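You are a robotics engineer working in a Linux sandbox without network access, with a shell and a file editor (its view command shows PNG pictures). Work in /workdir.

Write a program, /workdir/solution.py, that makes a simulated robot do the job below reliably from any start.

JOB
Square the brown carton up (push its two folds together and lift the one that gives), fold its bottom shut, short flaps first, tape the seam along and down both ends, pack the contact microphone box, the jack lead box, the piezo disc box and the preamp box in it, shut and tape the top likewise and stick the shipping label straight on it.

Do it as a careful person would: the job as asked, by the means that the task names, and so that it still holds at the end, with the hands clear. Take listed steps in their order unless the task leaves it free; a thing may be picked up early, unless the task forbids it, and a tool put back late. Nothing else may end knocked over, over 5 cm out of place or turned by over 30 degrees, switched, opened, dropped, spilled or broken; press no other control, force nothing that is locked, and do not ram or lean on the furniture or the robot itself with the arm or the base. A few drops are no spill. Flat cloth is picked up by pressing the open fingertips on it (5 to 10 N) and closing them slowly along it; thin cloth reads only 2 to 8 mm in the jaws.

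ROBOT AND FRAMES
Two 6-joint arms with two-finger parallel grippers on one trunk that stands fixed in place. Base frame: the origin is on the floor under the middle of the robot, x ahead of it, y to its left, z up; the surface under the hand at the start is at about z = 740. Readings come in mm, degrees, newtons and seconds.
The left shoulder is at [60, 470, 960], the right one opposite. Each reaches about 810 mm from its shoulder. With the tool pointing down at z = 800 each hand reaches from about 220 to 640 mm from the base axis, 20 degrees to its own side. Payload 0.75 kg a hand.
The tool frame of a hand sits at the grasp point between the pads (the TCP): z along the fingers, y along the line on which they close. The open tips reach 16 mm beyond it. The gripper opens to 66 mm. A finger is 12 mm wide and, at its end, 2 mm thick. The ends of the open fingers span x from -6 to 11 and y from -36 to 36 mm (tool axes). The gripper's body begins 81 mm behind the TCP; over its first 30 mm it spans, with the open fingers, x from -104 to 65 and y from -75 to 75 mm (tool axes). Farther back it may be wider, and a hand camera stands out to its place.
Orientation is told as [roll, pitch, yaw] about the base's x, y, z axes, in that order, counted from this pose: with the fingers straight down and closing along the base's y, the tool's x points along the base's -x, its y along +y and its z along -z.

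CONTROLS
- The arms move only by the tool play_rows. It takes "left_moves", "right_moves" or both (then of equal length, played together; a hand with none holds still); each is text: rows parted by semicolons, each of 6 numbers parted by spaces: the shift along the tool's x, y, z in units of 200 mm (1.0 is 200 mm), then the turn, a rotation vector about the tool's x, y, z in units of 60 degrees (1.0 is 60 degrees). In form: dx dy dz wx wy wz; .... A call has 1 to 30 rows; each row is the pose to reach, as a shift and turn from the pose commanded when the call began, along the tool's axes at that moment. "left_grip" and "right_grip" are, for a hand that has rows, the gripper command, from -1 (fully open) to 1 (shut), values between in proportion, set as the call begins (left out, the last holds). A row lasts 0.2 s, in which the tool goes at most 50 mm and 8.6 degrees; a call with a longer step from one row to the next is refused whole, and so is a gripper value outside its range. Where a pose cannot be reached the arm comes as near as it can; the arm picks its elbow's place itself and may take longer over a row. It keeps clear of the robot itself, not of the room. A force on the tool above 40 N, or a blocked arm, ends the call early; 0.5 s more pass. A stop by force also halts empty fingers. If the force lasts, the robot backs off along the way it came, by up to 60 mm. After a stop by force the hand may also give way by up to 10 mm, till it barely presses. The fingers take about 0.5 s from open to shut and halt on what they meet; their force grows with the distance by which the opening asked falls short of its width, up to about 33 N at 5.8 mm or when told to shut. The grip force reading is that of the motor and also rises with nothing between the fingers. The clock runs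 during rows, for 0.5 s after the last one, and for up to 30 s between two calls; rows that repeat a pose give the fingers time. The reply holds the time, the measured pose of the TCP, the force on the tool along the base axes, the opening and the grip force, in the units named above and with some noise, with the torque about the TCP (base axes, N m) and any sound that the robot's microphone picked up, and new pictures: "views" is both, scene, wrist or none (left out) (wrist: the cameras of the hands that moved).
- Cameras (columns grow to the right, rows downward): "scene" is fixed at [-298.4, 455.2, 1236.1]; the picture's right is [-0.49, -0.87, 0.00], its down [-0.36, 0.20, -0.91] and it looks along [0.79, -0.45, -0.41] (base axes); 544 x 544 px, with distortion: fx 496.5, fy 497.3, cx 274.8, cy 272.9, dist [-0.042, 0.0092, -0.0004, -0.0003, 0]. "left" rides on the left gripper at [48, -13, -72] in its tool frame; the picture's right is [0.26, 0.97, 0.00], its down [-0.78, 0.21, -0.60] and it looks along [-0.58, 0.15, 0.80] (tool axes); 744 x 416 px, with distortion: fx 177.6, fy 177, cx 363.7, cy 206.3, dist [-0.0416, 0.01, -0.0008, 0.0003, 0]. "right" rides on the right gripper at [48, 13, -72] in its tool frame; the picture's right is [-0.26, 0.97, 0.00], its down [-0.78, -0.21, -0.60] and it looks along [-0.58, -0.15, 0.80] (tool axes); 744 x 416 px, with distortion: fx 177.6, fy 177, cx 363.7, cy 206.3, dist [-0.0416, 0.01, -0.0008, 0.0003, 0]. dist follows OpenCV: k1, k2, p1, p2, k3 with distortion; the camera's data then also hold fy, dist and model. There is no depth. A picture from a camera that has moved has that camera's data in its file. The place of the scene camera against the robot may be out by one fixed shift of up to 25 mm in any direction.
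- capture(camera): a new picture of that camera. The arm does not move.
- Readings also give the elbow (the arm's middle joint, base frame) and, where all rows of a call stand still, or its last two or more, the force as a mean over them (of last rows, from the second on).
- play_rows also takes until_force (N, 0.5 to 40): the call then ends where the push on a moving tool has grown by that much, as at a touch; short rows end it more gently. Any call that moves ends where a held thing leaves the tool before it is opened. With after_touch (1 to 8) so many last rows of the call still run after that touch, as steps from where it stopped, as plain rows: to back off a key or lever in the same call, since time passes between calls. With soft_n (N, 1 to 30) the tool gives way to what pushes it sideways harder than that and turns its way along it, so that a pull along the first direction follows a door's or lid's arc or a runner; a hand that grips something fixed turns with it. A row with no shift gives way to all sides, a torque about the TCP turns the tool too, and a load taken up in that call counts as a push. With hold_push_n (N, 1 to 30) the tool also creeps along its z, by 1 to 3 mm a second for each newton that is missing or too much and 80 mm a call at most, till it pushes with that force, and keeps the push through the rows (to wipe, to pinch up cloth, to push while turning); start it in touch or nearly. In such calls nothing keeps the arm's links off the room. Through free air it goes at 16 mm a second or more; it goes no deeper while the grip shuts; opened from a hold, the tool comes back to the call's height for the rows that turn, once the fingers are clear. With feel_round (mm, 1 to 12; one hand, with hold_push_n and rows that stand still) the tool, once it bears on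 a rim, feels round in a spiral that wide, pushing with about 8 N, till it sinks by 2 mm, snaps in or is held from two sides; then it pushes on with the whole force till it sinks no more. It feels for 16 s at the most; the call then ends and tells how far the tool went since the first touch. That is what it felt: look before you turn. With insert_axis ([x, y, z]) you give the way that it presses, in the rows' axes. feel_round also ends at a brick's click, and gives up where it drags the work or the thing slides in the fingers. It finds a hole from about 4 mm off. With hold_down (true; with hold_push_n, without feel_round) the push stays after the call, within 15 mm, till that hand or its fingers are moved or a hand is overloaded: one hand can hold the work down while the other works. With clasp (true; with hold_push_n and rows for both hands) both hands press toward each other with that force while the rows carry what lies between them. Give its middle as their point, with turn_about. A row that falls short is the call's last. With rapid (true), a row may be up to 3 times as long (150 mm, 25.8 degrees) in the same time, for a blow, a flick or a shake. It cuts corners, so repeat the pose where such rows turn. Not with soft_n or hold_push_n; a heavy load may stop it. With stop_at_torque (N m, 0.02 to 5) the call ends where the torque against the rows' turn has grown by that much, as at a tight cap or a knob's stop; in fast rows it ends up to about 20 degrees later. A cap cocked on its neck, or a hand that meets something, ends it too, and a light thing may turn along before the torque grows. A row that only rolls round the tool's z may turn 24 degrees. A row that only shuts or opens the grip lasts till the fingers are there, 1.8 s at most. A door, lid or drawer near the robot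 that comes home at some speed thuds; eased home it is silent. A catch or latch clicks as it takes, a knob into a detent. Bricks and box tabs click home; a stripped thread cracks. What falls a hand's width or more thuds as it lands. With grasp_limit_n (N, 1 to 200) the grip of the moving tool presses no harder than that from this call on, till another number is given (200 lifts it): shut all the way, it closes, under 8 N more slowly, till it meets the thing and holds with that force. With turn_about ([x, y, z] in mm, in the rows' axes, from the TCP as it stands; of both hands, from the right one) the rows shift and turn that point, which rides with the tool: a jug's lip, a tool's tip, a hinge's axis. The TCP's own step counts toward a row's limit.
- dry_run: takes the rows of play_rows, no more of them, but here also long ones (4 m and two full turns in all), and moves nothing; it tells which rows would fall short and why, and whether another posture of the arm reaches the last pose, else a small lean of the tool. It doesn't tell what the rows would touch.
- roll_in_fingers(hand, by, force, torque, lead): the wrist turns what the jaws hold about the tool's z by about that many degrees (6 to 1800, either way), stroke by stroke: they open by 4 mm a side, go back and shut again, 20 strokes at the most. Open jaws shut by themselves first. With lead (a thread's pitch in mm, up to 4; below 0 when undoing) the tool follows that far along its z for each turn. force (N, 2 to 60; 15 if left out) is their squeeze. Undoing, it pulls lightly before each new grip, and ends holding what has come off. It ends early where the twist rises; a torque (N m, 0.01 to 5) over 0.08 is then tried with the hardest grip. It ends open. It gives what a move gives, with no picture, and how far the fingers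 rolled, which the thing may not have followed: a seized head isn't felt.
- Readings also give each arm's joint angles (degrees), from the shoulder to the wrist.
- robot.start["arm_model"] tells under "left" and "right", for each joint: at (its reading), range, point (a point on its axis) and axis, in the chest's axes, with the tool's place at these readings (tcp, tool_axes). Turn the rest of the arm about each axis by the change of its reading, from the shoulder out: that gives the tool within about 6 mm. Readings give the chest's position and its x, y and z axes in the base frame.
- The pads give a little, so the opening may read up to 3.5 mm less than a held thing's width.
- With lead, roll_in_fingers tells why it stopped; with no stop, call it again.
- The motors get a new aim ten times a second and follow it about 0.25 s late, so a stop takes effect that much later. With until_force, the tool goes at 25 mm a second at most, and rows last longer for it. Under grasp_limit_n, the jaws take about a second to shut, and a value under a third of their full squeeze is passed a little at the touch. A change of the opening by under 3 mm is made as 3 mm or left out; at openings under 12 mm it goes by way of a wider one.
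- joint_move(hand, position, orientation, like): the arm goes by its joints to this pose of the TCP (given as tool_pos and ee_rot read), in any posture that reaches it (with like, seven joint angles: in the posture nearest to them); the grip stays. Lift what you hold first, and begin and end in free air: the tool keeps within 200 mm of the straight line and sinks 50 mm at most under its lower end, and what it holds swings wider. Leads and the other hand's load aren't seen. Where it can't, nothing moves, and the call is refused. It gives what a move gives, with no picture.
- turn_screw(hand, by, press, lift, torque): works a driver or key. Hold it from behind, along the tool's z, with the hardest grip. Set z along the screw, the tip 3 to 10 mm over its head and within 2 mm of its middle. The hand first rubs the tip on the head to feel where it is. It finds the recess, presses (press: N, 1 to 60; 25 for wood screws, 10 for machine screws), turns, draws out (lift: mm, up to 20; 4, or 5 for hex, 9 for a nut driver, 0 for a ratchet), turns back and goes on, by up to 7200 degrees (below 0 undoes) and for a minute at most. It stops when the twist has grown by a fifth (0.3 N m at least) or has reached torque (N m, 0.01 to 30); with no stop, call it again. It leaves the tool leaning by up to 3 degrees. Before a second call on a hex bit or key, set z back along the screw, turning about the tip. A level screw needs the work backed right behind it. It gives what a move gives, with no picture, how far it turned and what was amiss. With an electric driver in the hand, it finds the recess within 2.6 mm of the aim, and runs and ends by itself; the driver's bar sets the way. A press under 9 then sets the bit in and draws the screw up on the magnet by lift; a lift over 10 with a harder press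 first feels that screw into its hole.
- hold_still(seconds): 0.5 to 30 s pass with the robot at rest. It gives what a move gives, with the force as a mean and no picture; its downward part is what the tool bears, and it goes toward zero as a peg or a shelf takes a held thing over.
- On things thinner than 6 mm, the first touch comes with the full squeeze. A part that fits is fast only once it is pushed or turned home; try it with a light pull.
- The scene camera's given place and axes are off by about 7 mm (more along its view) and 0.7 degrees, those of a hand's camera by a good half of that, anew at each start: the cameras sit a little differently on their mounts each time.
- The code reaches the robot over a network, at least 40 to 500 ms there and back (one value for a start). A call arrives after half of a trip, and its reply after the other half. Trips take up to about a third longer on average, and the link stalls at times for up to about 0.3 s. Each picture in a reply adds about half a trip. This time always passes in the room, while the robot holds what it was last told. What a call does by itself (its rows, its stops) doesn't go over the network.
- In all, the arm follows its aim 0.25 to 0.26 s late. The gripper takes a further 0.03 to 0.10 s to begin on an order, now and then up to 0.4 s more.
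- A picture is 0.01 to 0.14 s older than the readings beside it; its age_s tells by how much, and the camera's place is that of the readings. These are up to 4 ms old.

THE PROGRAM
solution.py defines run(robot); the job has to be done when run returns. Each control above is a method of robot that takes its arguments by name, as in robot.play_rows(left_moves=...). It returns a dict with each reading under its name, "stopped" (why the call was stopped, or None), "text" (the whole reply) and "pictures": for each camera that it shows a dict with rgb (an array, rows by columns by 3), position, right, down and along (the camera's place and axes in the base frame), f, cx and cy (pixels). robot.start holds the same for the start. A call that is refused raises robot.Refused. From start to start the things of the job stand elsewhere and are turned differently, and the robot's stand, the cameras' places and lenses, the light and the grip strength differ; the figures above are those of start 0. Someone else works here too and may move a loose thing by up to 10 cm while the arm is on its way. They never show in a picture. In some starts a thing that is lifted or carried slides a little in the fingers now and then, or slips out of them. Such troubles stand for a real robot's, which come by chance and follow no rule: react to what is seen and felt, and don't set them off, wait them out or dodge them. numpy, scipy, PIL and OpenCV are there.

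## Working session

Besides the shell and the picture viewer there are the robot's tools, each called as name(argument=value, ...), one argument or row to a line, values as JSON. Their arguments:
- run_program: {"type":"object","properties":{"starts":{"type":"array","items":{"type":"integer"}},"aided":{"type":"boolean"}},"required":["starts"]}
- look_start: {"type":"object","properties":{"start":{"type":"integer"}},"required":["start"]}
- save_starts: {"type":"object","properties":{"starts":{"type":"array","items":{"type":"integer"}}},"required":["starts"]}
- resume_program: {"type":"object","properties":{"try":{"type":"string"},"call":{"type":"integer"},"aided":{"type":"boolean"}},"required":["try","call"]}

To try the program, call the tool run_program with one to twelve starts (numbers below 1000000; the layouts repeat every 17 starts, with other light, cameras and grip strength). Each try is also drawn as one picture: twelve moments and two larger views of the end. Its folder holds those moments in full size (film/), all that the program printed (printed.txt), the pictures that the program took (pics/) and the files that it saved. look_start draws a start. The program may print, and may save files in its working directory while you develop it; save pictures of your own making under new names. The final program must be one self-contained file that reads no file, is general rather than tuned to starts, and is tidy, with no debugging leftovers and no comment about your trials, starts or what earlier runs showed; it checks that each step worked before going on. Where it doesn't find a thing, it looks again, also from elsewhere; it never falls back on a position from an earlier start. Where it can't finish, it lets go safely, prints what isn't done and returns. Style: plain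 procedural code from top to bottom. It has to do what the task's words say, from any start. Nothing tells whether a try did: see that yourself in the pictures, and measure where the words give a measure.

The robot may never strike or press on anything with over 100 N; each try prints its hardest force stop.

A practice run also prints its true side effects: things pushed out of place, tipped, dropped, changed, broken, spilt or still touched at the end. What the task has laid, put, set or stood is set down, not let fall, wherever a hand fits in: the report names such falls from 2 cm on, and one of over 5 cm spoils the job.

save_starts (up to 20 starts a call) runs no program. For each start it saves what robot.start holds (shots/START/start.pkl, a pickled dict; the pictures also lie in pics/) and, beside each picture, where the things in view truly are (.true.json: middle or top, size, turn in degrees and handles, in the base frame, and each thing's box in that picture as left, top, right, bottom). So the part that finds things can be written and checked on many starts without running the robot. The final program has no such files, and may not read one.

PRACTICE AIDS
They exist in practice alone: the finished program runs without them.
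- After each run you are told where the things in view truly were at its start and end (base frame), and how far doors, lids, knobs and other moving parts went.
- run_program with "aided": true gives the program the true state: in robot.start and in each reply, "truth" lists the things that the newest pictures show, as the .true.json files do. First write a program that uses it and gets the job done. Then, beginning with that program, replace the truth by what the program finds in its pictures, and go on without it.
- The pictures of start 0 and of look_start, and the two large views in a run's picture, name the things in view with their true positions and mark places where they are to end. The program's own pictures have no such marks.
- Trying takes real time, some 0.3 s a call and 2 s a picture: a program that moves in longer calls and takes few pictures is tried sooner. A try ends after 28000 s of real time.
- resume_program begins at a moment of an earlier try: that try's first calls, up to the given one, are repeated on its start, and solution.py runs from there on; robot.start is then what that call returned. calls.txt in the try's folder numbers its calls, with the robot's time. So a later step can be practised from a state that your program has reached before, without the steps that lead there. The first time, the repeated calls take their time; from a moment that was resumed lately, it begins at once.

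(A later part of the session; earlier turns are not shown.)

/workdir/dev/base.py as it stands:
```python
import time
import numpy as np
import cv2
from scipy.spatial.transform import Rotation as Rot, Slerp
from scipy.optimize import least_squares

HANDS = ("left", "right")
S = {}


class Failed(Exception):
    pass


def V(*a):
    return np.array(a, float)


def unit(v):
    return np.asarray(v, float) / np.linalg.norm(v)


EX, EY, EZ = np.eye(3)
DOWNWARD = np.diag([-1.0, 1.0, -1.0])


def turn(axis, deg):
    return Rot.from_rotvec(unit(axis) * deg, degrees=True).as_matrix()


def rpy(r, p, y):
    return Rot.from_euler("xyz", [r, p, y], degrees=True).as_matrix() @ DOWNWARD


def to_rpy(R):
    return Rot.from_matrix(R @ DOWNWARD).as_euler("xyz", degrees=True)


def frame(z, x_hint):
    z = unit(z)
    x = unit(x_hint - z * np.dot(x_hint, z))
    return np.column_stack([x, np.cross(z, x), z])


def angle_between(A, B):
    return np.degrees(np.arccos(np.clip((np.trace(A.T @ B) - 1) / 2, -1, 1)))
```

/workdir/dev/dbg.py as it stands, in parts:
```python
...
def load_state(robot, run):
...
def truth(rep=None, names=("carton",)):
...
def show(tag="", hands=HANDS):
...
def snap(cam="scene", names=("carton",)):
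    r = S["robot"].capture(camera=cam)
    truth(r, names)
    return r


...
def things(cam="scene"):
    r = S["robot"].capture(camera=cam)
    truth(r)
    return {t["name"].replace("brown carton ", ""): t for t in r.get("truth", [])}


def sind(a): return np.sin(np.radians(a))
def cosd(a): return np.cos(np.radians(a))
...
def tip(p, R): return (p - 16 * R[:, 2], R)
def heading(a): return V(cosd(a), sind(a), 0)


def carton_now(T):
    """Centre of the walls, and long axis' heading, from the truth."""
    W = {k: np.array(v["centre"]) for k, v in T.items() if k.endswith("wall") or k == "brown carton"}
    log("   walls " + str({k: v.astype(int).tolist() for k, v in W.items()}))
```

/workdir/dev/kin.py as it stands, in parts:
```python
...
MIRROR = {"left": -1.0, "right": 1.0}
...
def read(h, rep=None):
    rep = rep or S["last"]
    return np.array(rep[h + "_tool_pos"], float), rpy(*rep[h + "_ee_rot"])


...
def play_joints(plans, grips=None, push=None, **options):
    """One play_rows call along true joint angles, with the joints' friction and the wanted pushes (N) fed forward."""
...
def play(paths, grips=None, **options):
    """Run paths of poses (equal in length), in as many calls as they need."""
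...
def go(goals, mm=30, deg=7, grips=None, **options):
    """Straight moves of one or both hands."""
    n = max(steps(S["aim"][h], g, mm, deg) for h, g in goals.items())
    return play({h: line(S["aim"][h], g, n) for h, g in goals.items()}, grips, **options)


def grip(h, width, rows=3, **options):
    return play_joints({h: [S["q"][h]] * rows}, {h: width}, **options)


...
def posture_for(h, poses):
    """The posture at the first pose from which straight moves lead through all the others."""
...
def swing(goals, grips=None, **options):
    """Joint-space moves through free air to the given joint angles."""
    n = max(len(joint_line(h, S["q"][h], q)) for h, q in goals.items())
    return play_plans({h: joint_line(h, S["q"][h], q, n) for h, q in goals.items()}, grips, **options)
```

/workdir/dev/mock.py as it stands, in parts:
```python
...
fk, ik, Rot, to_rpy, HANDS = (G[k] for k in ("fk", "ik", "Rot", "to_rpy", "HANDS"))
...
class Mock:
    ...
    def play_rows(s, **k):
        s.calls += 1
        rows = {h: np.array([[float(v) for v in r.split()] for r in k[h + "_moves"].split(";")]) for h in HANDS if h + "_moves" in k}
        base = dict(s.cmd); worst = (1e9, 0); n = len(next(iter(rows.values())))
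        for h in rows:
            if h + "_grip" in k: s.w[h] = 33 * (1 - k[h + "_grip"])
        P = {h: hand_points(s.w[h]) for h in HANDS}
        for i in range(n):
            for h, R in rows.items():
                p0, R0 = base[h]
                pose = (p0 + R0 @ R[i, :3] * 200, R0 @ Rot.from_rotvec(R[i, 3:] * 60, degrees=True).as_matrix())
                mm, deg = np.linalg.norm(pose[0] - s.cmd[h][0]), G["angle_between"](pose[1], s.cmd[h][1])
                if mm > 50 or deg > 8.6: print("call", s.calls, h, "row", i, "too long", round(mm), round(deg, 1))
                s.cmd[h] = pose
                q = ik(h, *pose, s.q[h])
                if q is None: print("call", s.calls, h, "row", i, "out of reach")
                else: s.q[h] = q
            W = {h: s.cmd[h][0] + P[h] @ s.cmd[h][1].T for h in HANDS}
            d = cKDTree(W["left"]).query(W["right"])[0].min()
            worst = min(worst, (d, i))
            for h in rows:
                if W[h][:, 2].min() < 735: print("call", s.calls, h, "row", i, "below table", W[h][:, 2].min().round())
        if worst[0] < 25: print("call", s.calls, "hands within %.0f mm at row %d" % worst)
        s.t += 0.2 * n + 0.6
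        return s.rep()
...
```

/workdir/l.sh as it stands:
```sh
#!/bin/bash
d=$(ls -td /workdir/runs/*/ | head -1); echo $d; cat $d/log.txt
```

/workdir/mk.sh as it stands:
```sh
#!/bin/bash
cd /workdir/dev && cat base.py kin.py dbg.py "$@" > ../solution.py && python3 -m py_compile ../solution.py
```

```bash
cd /workdir
cd dev; cat > e24.py <<'EOF'
def finger(c, w, which, a, r, width, lean, xdir):
    f, n = EZ * cosd(a) - w * sind(a), w * cosd(a) + EZ * sind(a)
    up, side = EZ * cosd(lean) + w * sind(lean), w * cosd(lean) - EZ * sind(lean)
    return (c + 105 * w + r * f + 4 * n - which * side * width / 2 + 16 * up, frame(-up, xdir))

def run(robot):
    load_state(robot, "033_start2")
    c, u, v, xd = V(400, -26, 908), heading(135), heading(45), heading(225)
    def to(key, hands=HANDS, **k): go({h: finger(c, -MIRROR[h] * u, -1, *key, xd) for h in hands}, mm=8, **k)
    for key in [(60, 55, 66, 25), (90, 46, 66, 25), (120, 40, 66, 25), (154, 33, 21, 22)]: to(key)
    for _ in range(2): play_joints({h: [S["q"][h]] * 5 for h in HANDS}, {h: 21 for h in HANDS})
    snap()
    play_joints({h: [S["q"][h]] * 2 for h in HANDS}, {h: 66 for h in HANDS})
    for key in [(110, 42, 66, 25), (60, 55, 66, 25), (30, 85, 66, 25)]: to(key)
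    show("creased"); carton_now(things())
    c = V(400, -26, 912)
    def on_flap(w, a, r, off=2):
        return c + 76.75 * w + r * (EZ * cosd(a) - w * sind(a)) + off * (w * cosd(a) + EZ * sind(a))
    RR = frame(v * cosd(38) - EZ * sind(38), -v)
    RL = frame(-EZ * cosd(25) - u * sind(25), u)
    def right(a, r, off=2): return tip(on_flap(-v, a, r, off + 4) - 45 * u, RR)
    def left(a, r, off=2): return tip(on_flap(v, a, r, off) + 30 * u - 33 * v + 2.5 * EZ, RL)
    go({h: (S["aim"][h][0] + V(-25, -MIRROR[h] * 30, 45), S["aim"][h][1]) for h in HANDS})
    swing({"left": posture_for("left", [left(-5, 110), left(-5, 55), left(90, 44)]),
           "right": posture_for("right", [right(-8, 110), right(-8, 55), right(90, 50)])}); show("swung")
    go({"left": left(-8, 55), "right": right(-8, 55)}, mm=12); show("at")
    keys = np.array([(-8, 55, -8, 55), (15, 55, 20, 55), (25, 55, 55, 52), (28, 53, 90, 48), (60, 48, 90, 48), (90, 44, 90, 48)], float)
    for k in range(1, len(keys)):
        ks = [keys[k - 1] + (keys[k] - keys[k - 1]) * t for t in np.linspace(0, 1, 7)[1:]]
        play({"left": [left(*k[:2]) for k in ks], "right": [right(*k[2:]) for k in ks]}, views="scene"); show("k%d" % k); truth()
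    play_joints({"left": [S["q"]["left"]] * 4}, push={"left": V(0, 0, -12)}); show("press"); 
    p, R = S["aim"]["right"]
    go({"right": (p - 70 * v + V(0, 0, 70), R)}, mm=15, views="both"); show("off"); truth()
    carton_now(things())
EOF
cd ..; ./mk.sh e24.py; python3 dev/mock.py 033 149.8 2>&1 | tail -3
```

```text
call 18 hands within 16 mm at row 2
call 19 hands within 20 mm at row 0
mock ok: 20 calls, t=182
```

resume_program(
  try="033_start2",
  call=77,
  aided=true,
)

```text
start 2: the program ran to its end; ended at 184 s after 23 calls; force stops 0; side effects: pk carton back bottom is still touched; picture: runs/037_start2/film.png
truly, at the start (base frame, mm): contact microphone box middle [626.0, 345.0, 767.0], turned 122.0 degrees; brown carton inside top [432.0, 85.0, 818.0], turned -90.0 degrees; jack lead box middle [378.0, 418.0, 765.0], turned 158.0 degrees; piezo disc box middle [503.0, 290.0, 763.0], turned -22.0 degrees; preamp box middle [370.0, 242.0, 762.0], turned 78.0 degrees; shipping label middle [504.0, -426.0, 815.0], turned -98.0 degrees; brown carton back bottom flap middle [388.0, -65.0, 751.0], turned to 0.0 degrees (shut 90.0, open 0.0); brown carton front bottom flap middle [388.0, 85.0, 742.0], turned to 0.0 degrees (shut 90.0, open 0.0); brown carton left bottom flap middle [392.0, 115.0, 748.0], turned to 0.0 degrees (shut 90.0, open 0.0); order board middle [503.0, 354.0, 744.0], turned -93.0 degrees; brown carton back wall middle [475.0, -65.0, 751.0], turned to 178.0 degrees (shut 90.0, open 0.0); brown carton left wall middle [475.0, 115.0, 748.0], turned to 2.0 degrees (shut 90.0, open 0.0); brown carton left top flap middle [557.0, 115.0, 748.0], turned to 0.0 degrees (shut 90.0, open 0.0); brown carton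 back top flap middle [561.0, -65.0, 751.0], turned to 0.0 degrees (shut 90.0, open 0.0); brown carton front top flap middle [561.0, 85.0, 742.0], turned to 0.0 degrees (shut 90.0, open 0.0); red tape gun middle [498.0, -258.0, 769.0], turned 6.0 degrees
truly, at the end (base frame, mm): brown carton middle [405.0, -67.0, 864.0], turned -24.0 degrees; contact microphone box middle [626.0, 345.0, 767.0], turned 122.0 degrees; jack lead box middle [378.0, 418.0, 765.0], turned 158.0 degrees; piezo disc box middle [503.0, 290.0, 763.0], turned -22.0 degrees; preamp box middle [365.0, 241.0, 762.0], turned 78.0 degrees; shipping label middle [504.0, -426.0, 815.0], turned -98.0 degrees; brown carton left bottom flap middle [374.0, 31.0, 907.0], turned to 91.5 degrees (shut 90.0, open 0.0); brown carton back bottom flap middle [453.0, 39.0, 912.0], turned to 90.4 degrees (shut 90.0, open 0.0); brown carton front bottom flap middle [406.0, -66.0, 950.0], turned to 1.5 degrees (shut 90.0, open 0.0); brown carton left wall middle [339.0, 47.0, 864.0], turned to 89.8 degrees (shut 90.0, open 0.0); brown carton back wall middle [468.0, 74.0, 864.0], turned to 90.2 degrees (shut 90.0, open 0.0); brown carton right bottom flap middle [500.0, -24.0, 907.0], turned to 91.9 degrees (shut 90.0, open 0.0); brown carton left top flap middle [338.0, 47.0, 782.0], turned to -1.2 degrees (shut 90.0, open 0.0); brown carton right wall middle [534.0, -40.0, 864.0], turned to 89.8 degrees (shut 90.0, open 0.0); brown carton front top flap middle [406.0, -65.0, 778.0], turned to 2.0 degrees (shut 90.0, open 0.0); brown carton back top flap middle [468.0, 73.0, 778.0], turned to 0.5 degrees (shut 90.0, open 0.0)
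truly, parts that move: brown carton back bottom flap turns from 90 (shut) to 0 (open) degrees: 0 at the start, -1.1 to 90.4 on the way, 90.4 at the end; brown carton front bottom flap turns from 90 (shut) to 0 (open) degrees: 0 at the start, -0.2 to 14.1 on the way, 1.5 at the end; brown carton left bottom flap turns from 90 (shut) to 0 (open) degrees: 0 at the start, 0 to 146.7 on the way, 91.5 at the end; brown carton back wall turns from 90 (shut) to 0 (open) degrees: 178 at the start, 90.2 to 178 on the way, 90.2 at the end; brown carton left wall turns from 90 (shut) to 0 (open) degrees: 2 at the start, 2 to 89.8 on the way, 89.8 at the end; brown carton left top flap turns from 90 (shut) to 0 (open) degrees: 0 at the start, -1.2 to 0 on the way, -1.2 at the end; brown carton back top flap turns from 90 (shut) to 0 (open) degrees: 0 at the start, 0 to 0.6 on the way, 0.5 at the end; brown carton front top flap turns from 90 (shut) to 0 (open) degrees: 0 at the start, -1.9 to 2 on the way, 2 at the end
state /workdir/runs/033_start2/state_00149.8.pkl time 149.8
```

```bash
cd /workdir; ./l.sh | sed 's/brown carton//; s/tilt 90//'
```

```text
/workdir/runs/037_start2/
   truth: Kb=-1 Kw=92  [343, -81, 865] yaw -43.0  fb=-0 lb=147 lt=-1 lw=88 rb=156 rt=1 rw=88
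creased t=164.9  | l [327,46,980] off [-1,-1,-4] F [2,-2,-4] w 65.9 | r [472,-98,982] off [-1,0,-2] F [-8,-5,-2] w 65.9
   truth: Kb=-1 Kw=93  [342, -79, 864] yaw -43.0  fb=-0 lb=88 lt=-1 lw=87 rb=93 rt=1 rw=87
   walls {'': [342, -79, 864], 'left wall': [319, 48, 864], 'right wall': [475, -98, 864], 'back wall': [451, 28, 864]}
swung t=169.2  | l [413,40,1037] off [0,1,-1] F [-5,8,-4] w 65.9 | r [352,-138,1029] off [-2,-2,-1] F [5,6,0] w 65.9
at t=171.1  | l [412,38,981] off [1,1,-2] F [0,0,3] w 65.9 | r [358,-132,976] off [-1,-1,1] F [-1,2,2] w 65.9
k1 t=172.9  | l [407,30,982] off [10,8,0] F [-3,7,-1] w 65.9 | r [378,-114,974] off [0,-2,-2] F [-6,-8,0] w 65.9
   truth: Kb=6 Kt=0 Kw=93  [373, -86, 864] yaw -32.0  fb=6 ft=1 lb=88 lw=87 rb=93 rw=87
k2 t=174.9  | l [411,30,978] off [21,14,-1] F [3,5,2] w 65.9 | r [399,-98,957] off [2,-5,0] F [-8,-11,4] w 65.6
   truth: Kb=21 Kw=93  [394, -75, 864] yaw -28.0  fb=14 ft=-2 lb=88 lt=-1 lw=87 rb=92 rw=87
k3 t=176.8  | l [410,32,972] off [21,17,-5] F [6,2,5] w 65.9 | r [404,-96,923] off [1,-8,-5] F [-3,-4,2] w 65.6
   truth: Kb=34 Kw=93  [406, -66, 864] yaw -25.0  fb=2 ft=0 lb=88 lw=87 rb=92 rt=1 rw=87
k4 t=178.7  | l [400,20,958] off [24,17,3] F [5,4,8] w 65.9 | r [404,-95,923] off [1,-8,-5] F [-2,-4,3] w 65.9
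   truth: Kb=57 Kw=92  [406, -66, 864] yaw -24.0  fb=2 ft=1 lb=86 lt=-1 lw=88 rb=92 rw=88
k5 t=180.5  | l [391,11,935] off [17,11,4] F [3,1,8] w 65.9 | r [404,-95,923] off [1,-8,-5] F [-1,-3,2] w 65.6
   truth: Kb=83 Kw=91  [406, -66, 864] yaw -24.0  fb=2 ft=1 lb=89 lt=-1 lw=89 rb=92 rw=89
press t=182.0  | l [387,10,928] off [13,11,-3] F [5,-2,19] w 65.9 | r [404,-95,922] off [1,-8,-6] F [0,-4,2] w 65.6
off t=184.0  | l [386,10,928] off [13,10,-3] F [4,-2,20] w 65.9 | r [353,-138,997] off [-1,-1,-1] F [5,6,-2] w 65.9
   truth: Kb=90 Kt=1 Kw=90  [405, -67, 864] yaw -24.0  fb=2 ft=2 lb=92 lt=-1 lw=90 rb=92 rw=90
   truth: Kb=90 Kt=0 Kw=90  [405, -67, 864] yaw -24.0  fb=2 ft=2 lb=92 lt=-1 lw=90 rb=92 rw=90
   walls {'': [405, -67, 864], 'left wall': [339, 47, 864], 'back wall': [468, 74, 864], 'right wall': [534, -40, 864]}
```

```bash
cd /workdir
grep -n "164.9\|165\.\|164\." runs/037_start2/calls.txt; cd dev; cat > e25.py <<'EOF'
def run(robot):
    load_state(robot, "037_start2")
    c, u, v = V(397, -25, 912), heading(137), heading(47)
    def on_flap(w, a, r, off=2):
        return c + 76.75 * w + r * (EZ * cosd(a) - w * sind(a)) + off * (w * cosd(a) + EZ * sind(a))
    RR = frame(v * cosd(38) - EZ * sind(38), -v)
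    RL = frame(-EZ * cosd(38) - u * sind(38), u)
    def right(a, r, off=2): return tip(on_flap(-v, a, r, off + 4) - 10 * u, RR)
    def left(a, r, w=66, off=2): return tip(on_flap(v, a, r, off) + 5 * u - w / 2 * v + 3.5 * EZ, RL)
    go({h: (S["aim"][h][0] + V(-25, -MIRROR[h] * 30, 45), S["aim"][h][1]) for h in HANDS}, grips={"left": 40})
    swing({"left": posture_for("left", [left(0, 105, 4), left(0, 50, 4), left(90, 44)]),
           "right": posture_for("right", [right(-8, 110), right(-8, 55), right(90, 50)])}); show("swung")
    go({"left": left(0, 52, 4), "right": right(-8, 55)}, mm=12); show("at")
    grip("left", 0)
    keys = np.array([(-8, 55, 0), (8, 55, 2.5), (30, 55, 4), (60, 52, 2.5), (90, 48, 0)], float)
    for k in range(1, len(keys)):
        ks = [keys[k - 1] + (keys[k] - keys[k - 1]) * t for t in np.linspace(0, 1, 6)[1:]]
        a, f = keys[k, 0], keys[k, 2]
        play({"left": [left(0, 52, 4) for k in ks], "right": [right(*k[:2]) for k in ks]}, push={"left": -f * v, "right": f * v - 6 * sind(a) * EZ}, views="scene"); show("k%d" % k); truth()
    grip("left", 66)
    keys = np.array([(0, 55, 0), (0, 55, 0), (8, 55, 2.5), (30, 55, 4), (60, 50, 2.5), (90, 44, 0)], float)
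    go({"left": left(0, 55)}, mm=10)
    for k in range(2, len(keys)):
        ks = [keys[k - 1] + (keys[k] - keys[k - 1]) * t for t in np.linspace(0, 1, 6)[1:]]
        a, f = keys[k, 0], keys[k, 2]
        play({"left": [left(*k[:2]) for k in ks]}, push={"left": -f * v - 6 * sind(a) * EZ}, views="scene"); show("l%d" % k); truth()
    p, R = S["aim"]["right"]
    play({"left": [S["aim"]["left"]] * 4, "right": [(p, R)] * 4}, push={"left": V(0, 0, -15), "right": V(0, 0, 0)}); show("press"); 
    go({"right": (p - 70 * v + V(0, 0, 70), R)}, mm=15, views="both"); show("off"); truth()
    carton_now(things())
EOF
cd ..; ./mk.sh e25.py; python3 dev/mock.py 037 164.9 2>&1 | tail -8
```

```text
88:88 164.9 s play_rows
89:89 165.0 s capture
state /workdir/runs/037_start2/state_00164.9.pkl time 164.9
call 13 hands within 6 mm at row 4
call 14 hands within 1 mm at row 4
call 15 hands within 3 mm at row 0
call 16 hands within 17 mm at row 0
mock ok: 16 calls, t=191
```

```bash
cd /workdir; sed -i 's/- 10 \* u, RR/- (15 + a \/ 6) * u, RR/; s/+ 5 \* u - w/+ (5 + a \/ 3) * u - w/' dev/e25.py;  ./mk.sh e25.py; python3 dev/mock.py 037 164.9 2>&1 | tail -8
```

```text
state /workdir/runs/037_start2/state_00164.9.pkl time 164.9
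call 13 hands within 21 mm at row 4
call 14 hands within 22 mm at row 0
mock ok: 16 calls, t=191
```

resume_program(
  try="037_start2",
  call=88,
  aided=true,
)

```text
start 2: the program ran to its end; ended at 192 s after 17 calls; force stops 0; side effects: pk carton back bottom is still touched; pk carton front bottom is still touched; picture: runs/038_start2/film.png
truly, at the start (base frame, mm): contact microphone box middle [626.0, 345.0, 767.0], turned 122.0 degrees; brown carton inside top [432.0, 85.0, 818.0], turned -90.0 degrees; jack lead box middle [378.0, 418.0, 765.0], turned 158.0 degrees; piezo disc box middle [503.0, 290.0, 763.0], turned -22.0 degrees; preamp box middle [370.0, 242.0, 762.0], turned 78.0 degrees; shipping label middle [504.0, -426.0, 815.0], turned -98.0 degrees; brown carton back bottom flap middle [388.0, -65.0, 751.0], turned to 0.0 degrees (shut 90.0, open 0.0); brown carton front bottom flap middle [388.0, 85.0, 742.0], turned to 0.0 degrees (shut 90.0, open 0.0); brown carton left bottom flap middle [392.0, 115.0, 748.0], turned to 0.0 degrees (shut 90.0, open 0.0); order board middle [503.0, 354.0, 744.0], turned -93.0 degrees; brown carton back wall middle [475.0, -65.0, 751.0], turned to 178.0 degrees (shut 90.0, open 0.0); brown carton left wall middle [475.0, 115.0, 748.0], turned to 2.0 degrees (shut 90.0, open 0.0); brown carton left top flap middle [557.0, 115.0, 748.0], turned to 0.0 degrees (shut 90.0, open 0.0); brown carton back top flap middle [561.0, -65.0, 751.0], turned to 0.0 degrees (shut 90.0, open 0.0); brown carton front top flap middle [561.0, 85.0, 742.0], turned to 0.0 degrees (shut 90.0, open 0.0); red tape gun middle [498.0, -258.0, 769.0], turned 6.0 degrees
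truly, at the end (base frame, mm): brown carton middle [380.0, -51.0, 864.0], turned -25.0 degrees; contact microphone box middle [626.0, 345.0, 767.0], turned 122.0 degrees; brown carton inside top [413.0, 18.0, 906.0], turned -25.0 degrees; jack lead box middle [378.0, 418.0, 765.0], turned 158.0 degrees; piezo disc box middle [503.0, 290.0, 763.0], turned -22.0 degrees; preamp box middle [365.0, 241.0, 762.0], turned 78.0 degrees; shipping label middle [504.0, -426.0, 815.0], turned -98.0 degrees; brown carton left bottom flap middle [348.0, 51.0, 908.0], turned to 90.2 degrees (shut 90.0, open 0.0); brown carton front bottom flap middle [378.0, -53.0, 950.0], turned to -4.1 degrees (shut 90.0, open 0.0); brown carton back bottom flap middle [424.0, 56.0, 912.0], turned to 90.4 degrees (shut 90.0, open 0.0); brown carton left wall middle [313.0, 66.0, 864.0], turned to 92.4 degrees (shut 90.0, open 0.0); brown carton right bottom flap middle [471.0, -11.0, 907.0], turned to 91.7 degrees (shut 90.0, open 0.0); brown carton back wall middle [440.0, 90.0, 864.0], turned to 87.6 degrees (shut 90.0, open 0.0); brown carton right wall middle [506.0, -26.0, 864.0], turned to 92.4 degrees (shut 90.0, open 0.0); brown carton front top flap middle [380.0, -50.0, 778.0], turned to 1.9 degrees (shut 90.0, open 0.0); brown carton left top flap middle [313.0, 66.0, 782.0], turned to -1.2 degrees (shut 90.0, open 0.0)
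truly, parts that move: brown carton back bottom flap turns from 90 (shut) to 0 (open) degrees: 0 at the start, -1.1 to 90.4 on the way, 90.4 at the end; brown carton front bottom flap turns from 90 (shut) to 0 (open) degrees: 0 at the start, -4.1 to 12.8 on the way, -4.1 at the end; brown carton left bottom flap turns from 90 (shut) to 0 (open) degrees: 0 at the start, 0 to 146.7 on the way, 90.2 at the end; brown carton back wall turns from 90 (shut) to 0 (open) degrees: 178 at the start, 87.6 to 178 on the way, 87.6 at the end; brown carton left wall turns from 90 (shut) to 0 (open) degrees: 2 at the start, 2 to 92.4 on the way, 92.4 at the end; brown carton left top flap turns from 90 (shut) to 0 (open) degrees: 0 at the start, -1.2 to 0 on the way, -1.2 at the end; brown carton back top flap turns from 90 (shut) to 0 (open) degrees: 0 at the start, 0 to 2.3 on the way, 2.3 at the end; brown carton front top flap turns from 90 (shut) to 0 (open) degrees: 0 at the start, -1 to 2.9 on the way, 1.9 at the end
state /workdir/runs/037_start2/state_00164.9.pkl time 164.9
```

```bash
cd /workdir; ./l.sh | sed 's/brown carton//; s/tilt 90//'
```

```text
/workdir/runs/038_start2/
swung t=169.1  | l [439,42,1032] off [0,1,-1] F [-6,5,-2] w 40.0 | r [330,-117,1029] off [-2,-2,-1] F [4,5,2] w 65.9
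at t=170.7  | l [440,44,978] off [2,3,-2] F [0,0,4] w 40.0 | r [336,-111,977] off [-1,-2,1] F [-1,1,2] w 65.9
k1 t=173.7  | l [438,42,978] off [-1,0,-2] F [-1,4,3] w 2.4 | r [348,-100,978] off [-2,0,1] F [-5,-8,0] w 65.9
   truth: Kb=0 Kt=0 Kw=93  [343, -78, 864] yaw -43.0  fb=4 ft=1 lb=87 lw=87 rb=93 rw=87
k2 t=175.4  | l [445,49,977] off [7,8,-3] F [-2,12,1] w 2.4 | r [363,-88,968] off [-3,-1,-4] F [-9,-11,4] w 65.9
   truth: Kb=6 Kt=2 Kw=92  [351, -73, 873] yaw -42.0 tilt 94 fb=13 ft=1 lb=88 lw=88 rb=92 rw=88
k3 t=177.0  | l [460,63,976] off [22,22,-4] F [5,7,3] w 2.7 | r [377,-79,943] off [-6,-3,-10] F [-11,-12,6] w 65.9
   truth: Kb=7 Kw=93  [371, -58, 869] yaw -41.0 tilt 92 fb=10 ft=1 lb=88 lw=87 rb=92 rt=1 rw=87
k4 t=178.7  | l [465,67,978] off [27,26,-3] F [1,10,1] w 2.7 | r [382,-78,921] off [-9,-2,-7] F [-8,-8,10] w 65.9
   truth: Kb=6 Kw=92  [381, -53, 864] yaw -40.0  fb=1 ft=-1 lb=87 lw=88 rb=92 rt=1 rw=88
l2 t=183.3  | l [430,32,979] off [20,17,-4] F [10,0,3] w 65.9 | r [382,-82,909] off [-9,-6,-18] F [-5,-4,1] w 65.9
   truth: Kb=21 Kw=92  [380, -53, 864] yaw -39.0 tilt 87 fb=1 ft=0 lb=85 lw=88 rb=92 rt=1 rw=88
l3 t=185.0  | l [394,8,973] off [3,3,-4] F [7,-2,3] w 65.9 | r [384,-84,909] off [-7,-8,-19] F [-3,-5,1] w 65.9
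   truth: Kb=55 Kw=93  [382, -53, 864] yaw -30.0 tilt 87 fb=1 ft=1 lb=86 lt=-1 lw=87 rb=92 rt=1 rw=87
l4 t=186.7  | l [377,6,947] off [4,6,-8] F [3,2,6] w 65.9 | r [384,-84,909] off [-7,-8,-19] F [-2,-4,1] w 65.9
   truth: Kb=75 Kw=91  [380, -53, 864] yaw -26.0  fb=-1 ft=3 lb=88 lw=89 rb=92 rt=1 rw=89
l5 t=188.3  | l [367,8,928] off [3,2,-2] F [2,-3,12] w 65.6 | r [384,-84,909] off [-7,-8,-19] F [-1,-3,2] w 65.9
   truth: Kb=90 Kw=88  [379, -52, 864] yaw -26.0  fb=-4 ft=3 lb=90 lt=-1 lw=92 rb=92 rw=92
press t=189.9  | l [367,9,927] off [3,4,-3] F [0,1,24] w 65.6 | r [386,-84,911] off [-4,-8,-17] F [0,-3,-2] w 65.9
off t=192.0  | l [367,9,927] off [3,4,-3] F [0,-1,23] w 65.6 | r [341,-127,999] off [-2,0,1] F [4,6,-2] w 65.9
   truth: Kb=90 Kw=88  [380, -51, 864] yaw -25.0  fb=-4 ft=2 lb=90 lt=-1 lw=92 rb=92 rw=92
   truth: Kb=90 Kw=88  [380, -51, 864] yaw -25.0  fb=-4 ft=2 lb=90 lt=-1 lw=92 rb=92 rw=92
   walls {'': [380, -51, 864], 'left wall': [313, 66, 864], 'back wall': [440, 90, 864], 'right wall': [506, -26, 864]}
```

```bash
cd /workdir/dev; cat > e26.py <<'EOF'
def run(robot):
    load_state(robot, "037_start2")
    c, u, v = V(397, -25, 912), heading(137), heading(47)
    def on_flap(w, a, r, off=2):
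        return c + 76.75 * w + r * (EZ * cosd(a) - w * sind(a)) + off * (w * cosd(a) + EZ * sind(a))
    RR = frame(v * cosd(38) - EZ * sind(38), -v)
    RL = frame(-EZ * cosd(38) - u * sind(38), u)
    def right(a, r, off=2): return tip(on_flap(-v, a, r, off + 4) - (8 + a / 4) * u, RR)
    def left(a, r, w=66, off=2): return tip(on_flap(v, a, r, off) + (-8 + a / 2.2) * u - w / 2 * v + 3.5 * EZ, RL)
    go({h: (S["aim"][h][0] + V(-25, -MIRROR[h] * 30, 45), S["aim"][h][1]) for h in HANDS})
    swing({"left": posture_for("left", [left(-8, 105), left(0, 50), left(90, 44)]),
           "right": posture_for("right", [right(-8, 110), right(-8, 55), right(90, 50)])}); show("swung")
    go({"left": left(-8, 58), "right": right(-8, 62)}, mm=12); show("at")
    keys = np.array([(-8, 58, -8, 62, 0, 0, 0), (0, 58, 0, 62, 0, 0, 0), (6, 58, 6, 62, 3, 0, 0), (12, 58, 14, 63, 5.5, 0, 0), (12, 58, 28, 64, 5.5, 0, 2), (12, 58, 45, 60, 4.5, 0, 4),
                     (12, 58, 68, 55, 3, 0, 6), (14, 58, 90, 48, 4, 0, 12), (28, 60, 90, 48, 6, 2, 12), (45, 58, 90, 48, 4.5, 4, 12), (68, 52, 90, 48, 2.5, 7, 12), (90, 44, 90, 48, 0, 10, 10)], float)
    for k in range(1, len(keys)):
        ks = [keys[k - 1] + (keys[k] - keys[k - 1]) * t for t in np.linspace(0, 1, 5)[1:]]
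        f, zl, zr = keys[k, 4:]
        play({"left": [left(*k[:2]) for k in ks], "right": [right(*k[2:4]) for k in ks]}, push={"left": -f * v - zl * EZ, "right": f * v - zr * EZ}, views="scene"); show("k%d" % k); truth()
    p, R = S["aim"]["right"]
    play({"left": [S["aim"]["left"]] * 4, "right": [(p, R)] * 4}, push={"left": V(0, 0, -18), "right": V(0, 0, 0)}); show("press"); 
    go({"right": (p - 70 * v + V(0, 0, 70), R)}, mm=15, views="both"); show("off"); truth()
    carton_now(things())
EOF
cd ..; ./mk.sh e26.py; python3 dev/mock.py 037 164.9 2>&1 | tail -8
```

```text
state /workdir/runs/037_start2/state_00164.9.pkl time 164.9
call 6 hands within 19 mm at row 3
call 7 hands within 10 mm at row 3
call 8 hands within 10 mm at row 0
call 9 hands within 18 mm at row 0
call 13 hands within 24 mm at row 3
call 14 hands within 25 mm at row 0
mock ok: 16 calls, t=190
```

resume_program(
  try="037_start2",
  call=88,
  aided=true,
)

```text
start 2: the program ran to its end; ended at 191 s after 17 calls; force stops 0; side effects: pk carton back bottom is still touched; picture: runs/039_start2/film.png
truly, at the start (base frame, mm): contact microphone box middle [626.0, 345.0, 767.0], turned 122.0 degrees; brown carton inside top [432.0, 85.0, 818.0], turned -90.0 degrees; jack lead box middle [378.0, 418.0, 765.0], turned 158.0 degrees; piezo disc box middle [503.0, 290.0, 763.0], turned -22.0 degrees; preamp box middle [370.0, 242.0, 762.0], turned 78.0 degrees; shipping label middle [504.0, -426.0, 815.0], turned -98.0 degrees; brown carton back bottom flap middle [388.0, -65.0, 751.0], turned to 0.0 degrees (shut 90.0, open 0.0); brown carton front bottom flap middle [388.0, 85.0, 742.0], turned to 0.0 degrees (shut 90.0, open 0.0); brown carton left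 bottom flap middle [392.0, 115.0, 748.0], turned to 0.0 degrees (shut 90.0, open 0.0); order board middle [503.0, 354.0, 744.0], turned -93.0 degrees; brown carton back wall middle [475.0, -65.0, 751.0], turned to 178.0 degrees (shut 90.0, open 0.0); brown carton left wall middle [475.0, 115.0, 748.0], turned to 2.0 degrees (shut 90.0, open 0.0); brown carton left top flap middle [557.0, 115.0, 748.0], turned to 0.0 degrees (shut 90.0, open 0.0); brown carton back top flap middle [561.0, -65.0, 751.0], turned to 0.0 degrees (shut 90.0, open 0.0); brown carton front top flap middle [561.0, 85.0, 742.0], turned to 0.0 degrees (shut 90.0, open 0.0); red tape gun middle [498.0, -258.0, 769.0], turned 6.0 degrees
truly, at the end (base frame, mm): brown carton middle [307.0, -115.0, 864.0], turned -44.0 degrees; contact microphone box middle [626.0, 345.0, 767.0], turned 122.0 degrees; brown carton inside top [359.0, -59.0, 907.0], turned -44.0 degrees; jack lead box middle [378.0, 418.0, 765.0], turned 158.0 degrees; piezo disc box middle [503.0, 290.0, 763.0], turned -22.0 degrees; preamp box middle [365.0, 241.0, 762.0], turned 78.0 degrees; shipping label middle [504.0, -426.0, 815.0], turned -98.0 degrees; brown carton back bottom flap middle [410.0, -1.0, 951.0], turned to -0.4 degrees (shut 90.0, open 0.0); brown carton left bottom flap middle [309.0, -10.0, 911.0], turned to 85.3 degrees (shut 90.0, open 0.0); brown carton front bottom flap middle [323.0, -95.0, 941.0], turned to 41.9 degrees (shut 90.0, open 0.0); brown carton back wall middle [412.0, -2.0, 865.0], turned to 89.3 degrees (shut 90.0, open 0.0); brown carton left wall middle [282.0, 15.0, 862.0], turned to 90.7 degrees (shut 90.0, open 0.0); brown carton right bottom flap middle [408.0, -105.0, 909.0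], turned to 91.9 degrees (shut 90.0, open 0.0); brown carton right wall middle [437.0, -132.0, 867.0], turned to 90.7 degrees (shut 90.0, open 0.0); brown carton back top flap middle [418.0, 2.0, 779.0], turned to -9.9 degrees (shut 90.0, open 0.0); brown carton left top flap middle [283.0, 15.0, 780.0], turned to -1.2 degrees (shut 90.0, open 0.0)
truly, parts that move: brown carton back bottom flap turns from 90 (shut) to 0 (open) degrees: 0 at the start, -1 to 10.2 on the way, -0.4 at the end; brown carton front bottom flap turns from 90 (shut) to 0 (open) degrees: 0 at the start, -0.2 to 90.6 on the way, 41.9 at the end; brown carton left bottom flap turns from 90 (shut) to 0 (open) degrees: 0 at the start, 0 to 94.1 on the way, 85.3 at the end; brown carton back wall turns from 90 (shut) to 0 (open) degrees: 178 at the start, 89.3 to 178 on the way, 89.3 at the end; brown carton left wall turns from 90 (shut) to 0 (open) degrees: 2 at the start, 2 to 90.7 on the way, 90.7 at the end; brown carton left top flap turns from 90 (shut) to 0 (open) degrees: 0 at the start, -1.2 to 0 on the way, -1.2 at the end; brown carton back top flap turns from 90 (shut) to 0 (open) degrees: 0 at the start, -9.9 to 0.2 on the way, -9.9 at the end; brown carton front top flap turns from 90 (shut) to 0 (open) degrees: 0 at the start, 0 to 18.9 on the way, 18.3 at the end
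state /workdir/runs/037_start2/state_00164.9.pkl time 164.9
```

```bash
cd /workdir; ./l.sh | sed 's/brown carton//; s/tilt 90//'
```

```text
/workdir/runs/039_start2/
swung t=169.1  | l [440,18,1031] off [0,0,-1] F [-6,6,-2] w 65.9 | r [324,-111,1030] off [-2,-1,0] F [4,6,2] w 65.9
at t=170.9  | l [435,14,982] off [0,1,-3] F [0,-1,4] w 65.9 | r [330,-107,982] off [-1,-2,0] F [-1,1,2] w 65.9
k1 t=172.3  | l [427,9,981] off [0,-1,-5] F [7,-8,1] w 65.9 | r [337,-99,984] off [-1,1,0] F [-4,-6,0] w 65.9
   truth: Kb=-1 Kt=0 Kw=93  [343, -79, 864] yaw -43.0  fb=-0 ft=1 lb=88 lw=87 rb=93 rw=87
k2 t=173.8  | l [422,6,979] off [1,-2,-7] F [8,-6,-1] w 65.9 | r [343,-97,986] off [-1,0,2] F [-5,-6,0] w 65.9
   truth: Kb=5 Kt=0 Kw=93  [342, -80, 864] yaw -42.0  fb=6 ft=1 lb=88 lw=87 rb=93 rw=87
k3 t=175.2  | l [415,4,979] off [1,-1,-6] F [10,-7,0] w 65.9 | r [350,-89,988] off [0,2,4] F [-7,-8,1] w 65.9
   truth: Kb=10 Kt=0 Kw=93  [340, -78, 864] yaw -42.0  fb=14 ft=1 lb=88 lw=87 rb=92 rw=87
k4 t=176.7  | l [415,4,979] off [1,0,-6] F [11,-6,-1] w 65.9 | r [362,-81,983] off [-2,2,1] F [-6,-9,1] w 65.9
   truth: Kb=10 Kt=0 Kw=92  [340, -78, 864] yaw -42.0  fb=26 ft=1 lb=88 lw=88 rb=92 rw=88
k5 t=178.2  | l [414,4,979] off [-1,-1,-7] F [10,-6,0] w 65.9 | r [373,-70,971] off [-4,6,3] F [-6,-5,6] w 65.9
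   truth: Kb=10 Kt=0 Kw=92  [340, -79, 864] yaw -42.0  fb=44 ft=2 lb=88 lw=88 rb=92 rw=88
k6 t=179.6  | l [412,3,980] off [-3,-2,-6] F [6,-5,-2] w 65.9 | r [380,-64,948] off [-8,7,0] F [-5,-1,6] w 65.9
   truth: Kb=6 Kw=92  [337, -86, 864] yaw -41.0  fb=74 ft=5 lb=89 lw=88 rb=92 rt=1 rw=88
k7 t=181.2  | l [406,-1,980] off [-6,-5,-5] F [6,-5,-2] w 65.9 | r [389,-75,932] off [-3,1,4] F [-4,2,14] w 65.9
   truth: Kb=5 Kw=90  [335, -95, 864] yaw -41.0  fb=90 ft=6 lb=92 lw=90 rb=92 rt=1 rw=90
k8 t=182.7  | l [384,-13,975] off [-15,-10,-7] F [6,-7,1] w 65.9 | r [389,-76,927] off [-2,0,-1] F [-2,1,12] w 65.9
   truth: Kb=5 Kw=90  [321, -110, 860] yaw -41.0 tilt 88 fb=90 ft=19 lb=92 lw=90 rb=93 rt=1 rw=90
k9 t=184.1  | l [380,-8,963] off [-4,-1,-8] F [6,-2,1] w 65.9 | r [388,-76,927] off [-3,1,-1] F [0,2,12] w 65.9
   truth: Kb=5 Kw=90  [321, -110, 860] yaw -41.0 tilt 88 fb=90 ft=19 lb=93 lw=90 rb=93 rt=1 rw=90
k10 t=185.6  | l [374,1,941] off [4,7,-8] F [6,-3,2] w 65.9 | r [388,-76,926] off [-3,0,-2] F [0,2,12] w 65.9
   truth: Kb=3 Kw=90  [321, -110, 860] yaw -41.0 tilt 88 fb=91 ft=19 lb=94 lw=90 rb=94 rt=1 rw=90
k11 t=187.1  | l [371,6,936] off [5,2,6] F [7,-10,16] w 65.9 | r [388,-75,927] off [-3,1,-1] F [0,2,11] w 65.9
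   truth: Kb=0 Kw=90  [321, -110, 860] yaw -41.0 tilt 88 fb=91 ft=19 lb=94 lw=90 rb=94 rt=1 rw=90
press t=188.5  | l [370,9,936] off [5,5,6] F [7,-10,30] w 65.9 | r [387,-75,927] off [-4,2,-1] F [1,2,4] w 65.9
off t=190.5  | l [363,7,934] off [-2,3,4] F [2,-4,30] w 65.9 | r [342,-127,997] off [-2,0,-1] F [4,6,-1] w 65.9
   truth: Kb=-0 Kt=-10 Kw=89  [307, -115, 864] yaw -44.0  fb=42 lb=85 lt=-1 lw=91 rb=92 rw=91
   truth: Kb=-0 Kt=-10 Kw=89  [307, -115, 864] yaw -44.0  fb=42 lb=85 lt=-1 lw=91 rb=92 rw=91
   walls {'': [307, -115, 864], 'back wall': [412, -2, 865], 'left wall': [282, 15, 862], 'right wall': [437, -132, 867]}
```

```bash
cd /workdir
cd dev; cat > e26.py <<'EOF'
def run(robot):
    load_state(robot, "037_start2")
    c, u, v = V(397, -25, 912), heading(137), heading(47)
    def on_flap(w, a, r, off=2):
        return c + 76.75 * w + r * (EZ * cosd(a) - w * sind(a)) + off * (w * cosd(a) + EZ * sind(a))
    RR = frame(v * sind(35) - EZ * cosd(35), u)
    RL = frame(-EZ * cosd(35) - u * sind(35), u)
    def right(a, r, off=2): return tip(on_flap(-v, a, r, off + 2) - (a / 5) * u + 33 * (-v * cosd(35) - EZ * sind(35)), RR)
    def left(a, r, w=66, off=2): return tip(on_flap(v, a, r, off) + (a / 3.6) * u - w / 2 * v + 3.5 * EZ, RL)
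    go({h: (S["aim"][h][0] + V(-25, -MIRROR[h] * 30, 45), S["aim"][h][1]) for h in HANDS})
    swing({"left": posture_for("left", [left(-8, 105), left(0, 50), left(90, 44)]),
           "right": posture_for("right", [right(-8, 110), right(-8, 55), right(90, 50)])}); show("swung")
    go({"left": left(-8, 58), "right": right(-8, 62)}, mm=12); show("at")
    keys = np.array([(-8, 58, -8, 62, 0, 0, 0), (0, 58, 0, 62, 0, 0, 0), (12, 58, 14, 63, 5.5, 0, 0), (12, 58, 28, 64, 5.5, 0, 2), (12, 58, 45, 60, 4.5, 0, 4),
                     (10, 58, 68, 55, 2, 0, 5), (6, 58, 90, 50, 2, 0, 8), (14, 58, 90, 50, 5.5, 0, 8), (28, 60, 90, 50, 6, 2, 8), (45, 58, 90, 50, 4.5, 4, 8), (68, 52, 90, 50, 2.5, 7, 8), (90, 44, 90, 50, 0, 10, 8)], float)
    for k in range(1, len(keys)):
        ks = [keys[k - 1] + (keys[k] - keys[k - 1]) * t for t in np.linspace(0, 1, 5)[1:]]
        f, zl, zr = keys[k, 4:]
        play({"left": [left(*k[:2]) for k in ks], "right": [right(*k[2:4]) for k in ks]}, push={"left": -f * v - zl * EZ, "right": f * v - zr * EZ}, views="scene"); show("k%d" % k); truth()
    p, R = S["aim"]["right"]
    play({"left": [S["aim"]["left"]] * 4, "right": [(p, R)] * 4}, push={"left": V(0, 0, -16), "right": V(0, 0, 0)}); show("press"); 
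    go({"right": (p - 70 * v + V(0, 0, 70), R)}, mm=15, views="both"); show("off"); truth()
    carton_now(things())
EOF
cd ..; ./mk.sh e26.py; python3 dev/mock.py 037 164.9 2>&1 | tail -8
```

```text
call 10 hands within 12 mm at row 3
call 11 hands within 9 mm at row 1
call 12 hands within 9 mm at row 3
call 13 hands within 7 mm at row 0
call 14 hands within 21 mm at row 0
call 15 hands within 21 mm at row 3
call 16 hands within 23 mm at row 0
mock ok: 16 calls, t=190
```

```bash
cd /workdir; python3 - <<'EOF'
s=open('dev/mock.py').read()
s=s.replace('''            d = cKDTree(W["left"]).query(W["right"])[0].min()
            worst = min(worst, (d, i))''','''            d, j = cKDTree(W["left"]).query(W["right"]); k_ = d.argmin()
            worst = min(worst, (d[k_], i, str(P["left"][j[k_]].round()), str(P["right"][k_].round())))''')
s=s.replace('''if worst[0] < 25: print("call", s.calls, "hands within %.0f mm at row %d" % worst)''','''if worst[0] < 22: print("call", s.calls, "hands within %.0f mm at row %d: L%s R%s" % worst)''')
open('dev/mock.py','w').write(s)
EOF
python3 dev/mock.py 037 164.9 2>&1 | tail -8; sed -i 's/RR = frame(v \* sind(35) - EZ \* cosd(35), u)/RR = frame(v * sind(42) - EZ * cosd(42), u)/; s/(-v \* cosd(35) - EZ \* sind(35))/(-v * cosd(42) - EZ * sind(42))/; s/90, 50, /90, 45, /g; s/68, 55, 2/68, 52, 2/; s/RL = frame(-EZ \* cosd(35) - u \* sind(35), u)/RL = frame(-EZ * cosd(40) - u * sind(40), u)/' dev/e26.py; ./mk.sh e26.py;  python3 dev/mock.py 037 164.9 2>&1 | tail -8
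```

```text
call 8 hands within 14 mm at row 0: L[ -6. -39.   8.] R[ 16.  51. -16.]
call 10 hands within 12 mm at row 3: L[ -6. -35.  16.] R[ 26.  65. -48.]
call 11 hands within 9 mm at row 1: L[ -6. -35.  16.] R[ 26.  65. -48.]
call 12 hands within 9 mm at row 3: L[ -6. -51. -16.] R[ 65.  32. -60.]
call 13 hands within 7 mm at row 0: L[ -6. -55. -24.] R[ 65.  32. -60.]
call 14 hands within 21 mm at row 0: L[ -6. -63. -40.] R[ 65.  32. -60.]
call 15 hands within 21 mm at row 3: L[-96. -21. -81.] R[ 28.  65. -56.]
mock ok: 16 calls, t=190
state /workdir/runs/037_start2/state_00164.9.pkl time 164.9
call 6 hands within 18 mm at row 3: L[ -6. -35.  16.] R[ 6. 35. 16.]
call 7 hands within 16 mm at row 3: L[ -6. -35.  16.] R[11. 43.  0.]
call 8 hands within 19 mm at row 0: L[ -6. -35.  16.] R[14. 47. -8.]
call 11 hands within 17 mm at row 3: L[ -6. -35.  16.] R[ 26.  65. -48.]
call 12 hands within 17 mm at row 0: L[ -6. -35.  16.] R[ 24.  63. -40.]
call 13 hands within 18 mm at row 1: L[ -6. -55. -24.] R[ 65.  32. -60.]
mock ok: 16 calls, t=191
```

resume_program(
  try="037_start2",
  call=88,
  aided=true,
)

```text
start 2: the program ran to its end; ended at 192 s after 17 calls; force stops 0; side effects: pk carton back bottom is still touched; pk carton front bottom is still touched; picture: runs/040_start2/film.png
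truly, at the start (base frame, mm): contact microphone box middle [626.0, 345.0, 767.0], turned 122.0 degrees; brown carton inside top [432.0, 85.0, 818.0], turned -90.0 degrees; jack lead box middle [378.0, 418.0, 765.0], turned 158.0 degrees; piezo disc box middle [503.0, 290.0, 763.0], turned -22.0 degrees; preamp box middle [370.0, 242.0, 762.0], turned 78.0 degrees; shipping label middle [504.0, -426.0, 815.0], turned -98.0 degrees; brown carton back bottom flap middle [388.0, -65.0, 751.0], turned to 0.0 degrees (shut 90.0, open 0.0); brown carton front bottom flap middle [388.0, 85.0, 742.0], turned to 0.0 degrees (shut 90.0, open 0.0); brown carton left bottom flap middle [392.0, 115.0, 748.0], turned to 0.0 degrees (shut 90.0, open 0.0); order board middle [503.0, 354.0, 744.0], turned -93.0 degrees; brown carton back wall middle [475.0, -65.0, 751.0], turned to 178.0 degrees (shut 90.0, open 0.0); brown carton left wall middle [475.0, 115.0, 748.0], turned to 2.0 degrees (shut 90.0, open 0.0); brown carton left top flap middle [557.0, 115.0, 748.0], turned to 0.0 degrees (shut 90.0, open 0.0); brown carton back top flap middle [561.0, -65.0, 751.0], turned to 0.0 degrees (shut 90.0, open 0.0); brown carton front top flap middle [561.0, 85.0, 742.0], turned to 0.0 degrees (shut 90.0, open 0.0); red tape gun middle [498.0, -258.0, 769.0], turned 6.0 degrees
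truly, at the end (base frame, mm): brown carton middle [348.0, -85.0, 864.0], turned -39.0 degrees; contact microphone box middle [626.0, 345.0, 767.0], turned 122.0 degrees; brown carton inside top [396.0, -25.0, 906.0], turned -39.0 degrees; jack lead box middle [378.0, 418.0, 765.0], turned 158.0 degrees; piezo disc box middle [503.0, 290.0, 763.0], turned -22.0 degrees; preamp box middle [365.0, 241.0, 762.0], turned 78.0 degrees; shipping label middle [504.0, -426.0, 815.0], turned -98.0 degrees; brown carton left bottom flap middle [342.0, 19.0, 907.0], turned to 91.0 degrees (shut 90.0, open 0.0); brown carton back bottom flap middle [418.0, 7.0, 912.0], turned to 90.4 degrees (shut 90.0, open 0.0); brown carton front bottom flap middle [372.0, -55.0, 912.0], turned to 90.4 degrees (shut 90.0, open 0.0); brown carton left wall middle [312.0, 43.0, 864.0], turned to 91.0 degrees (shut 90.0, open 0.0); brown carton back wall middle [442.0, 36.0, 864.0], turned to 89.0 degrees (shut 90.0, open 0.0); brown carton right bottom flap middle [448.0, -68.0, 907.0], turned to 91.9 degrees (shut 90.0, open 0.0); brown carton right wall middle [478.0, -91.0, 864.0], turned to 91.0 degrees (shut 90.0, open 0.0); brown carton left top flap middle [311.0, 43.0, 781.0], turned to -1.2 degrees (shut 90.0, open 0.0); brown carton back top flap middle [441.0, 36.0, 778.0], turned to 1.7 degrees (shut 90.0, open 0.0)
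truly, parts that move: brown carton back bottom flap turns from 90 (shut) to 0 (open) degrees: 0 at the start, -1 to 90.4 on the way, 90.4 at the end; brown carton front bottom flap turns from 90 (shut) to 0 (open) degrees: 0 at the start, -0.2 to 90.4 on the way, 90.4 at the end; brown carton left bottom flap turns from 90 (shut) to 0 (open) degrees: 0 at the start, 0 to 91 on the way, 91 at the end; brown carton back wall turns from 90 (shut) to 0 (open) degrees: 178 at the start, 89 to 178 on the way, 89 at the end; brown carton left wall turns from 90 (shut) to 0 (open) degrees: 2 at the start, 2 to 91 on the way, 91 at the end; brown carton left top flap turns from 90 (shut) to 0 (open) degrees: 0 at the start, -1.2 to 0 on the way, -1.2 at the end; brown carton back top flap turns from 90 (shut) to 0 (open) degrees: 0 at the start, 0 to 1.7 on the way, 1.7 at the end; brown carton front top flap turns from 90 (shut) to 0 (open) degrees: 0 at the start, 0 to 5.1 on the way, 4.4 at the end
state /workdir/runs/037_start2/state_00164.9.pkl time 164.9
```

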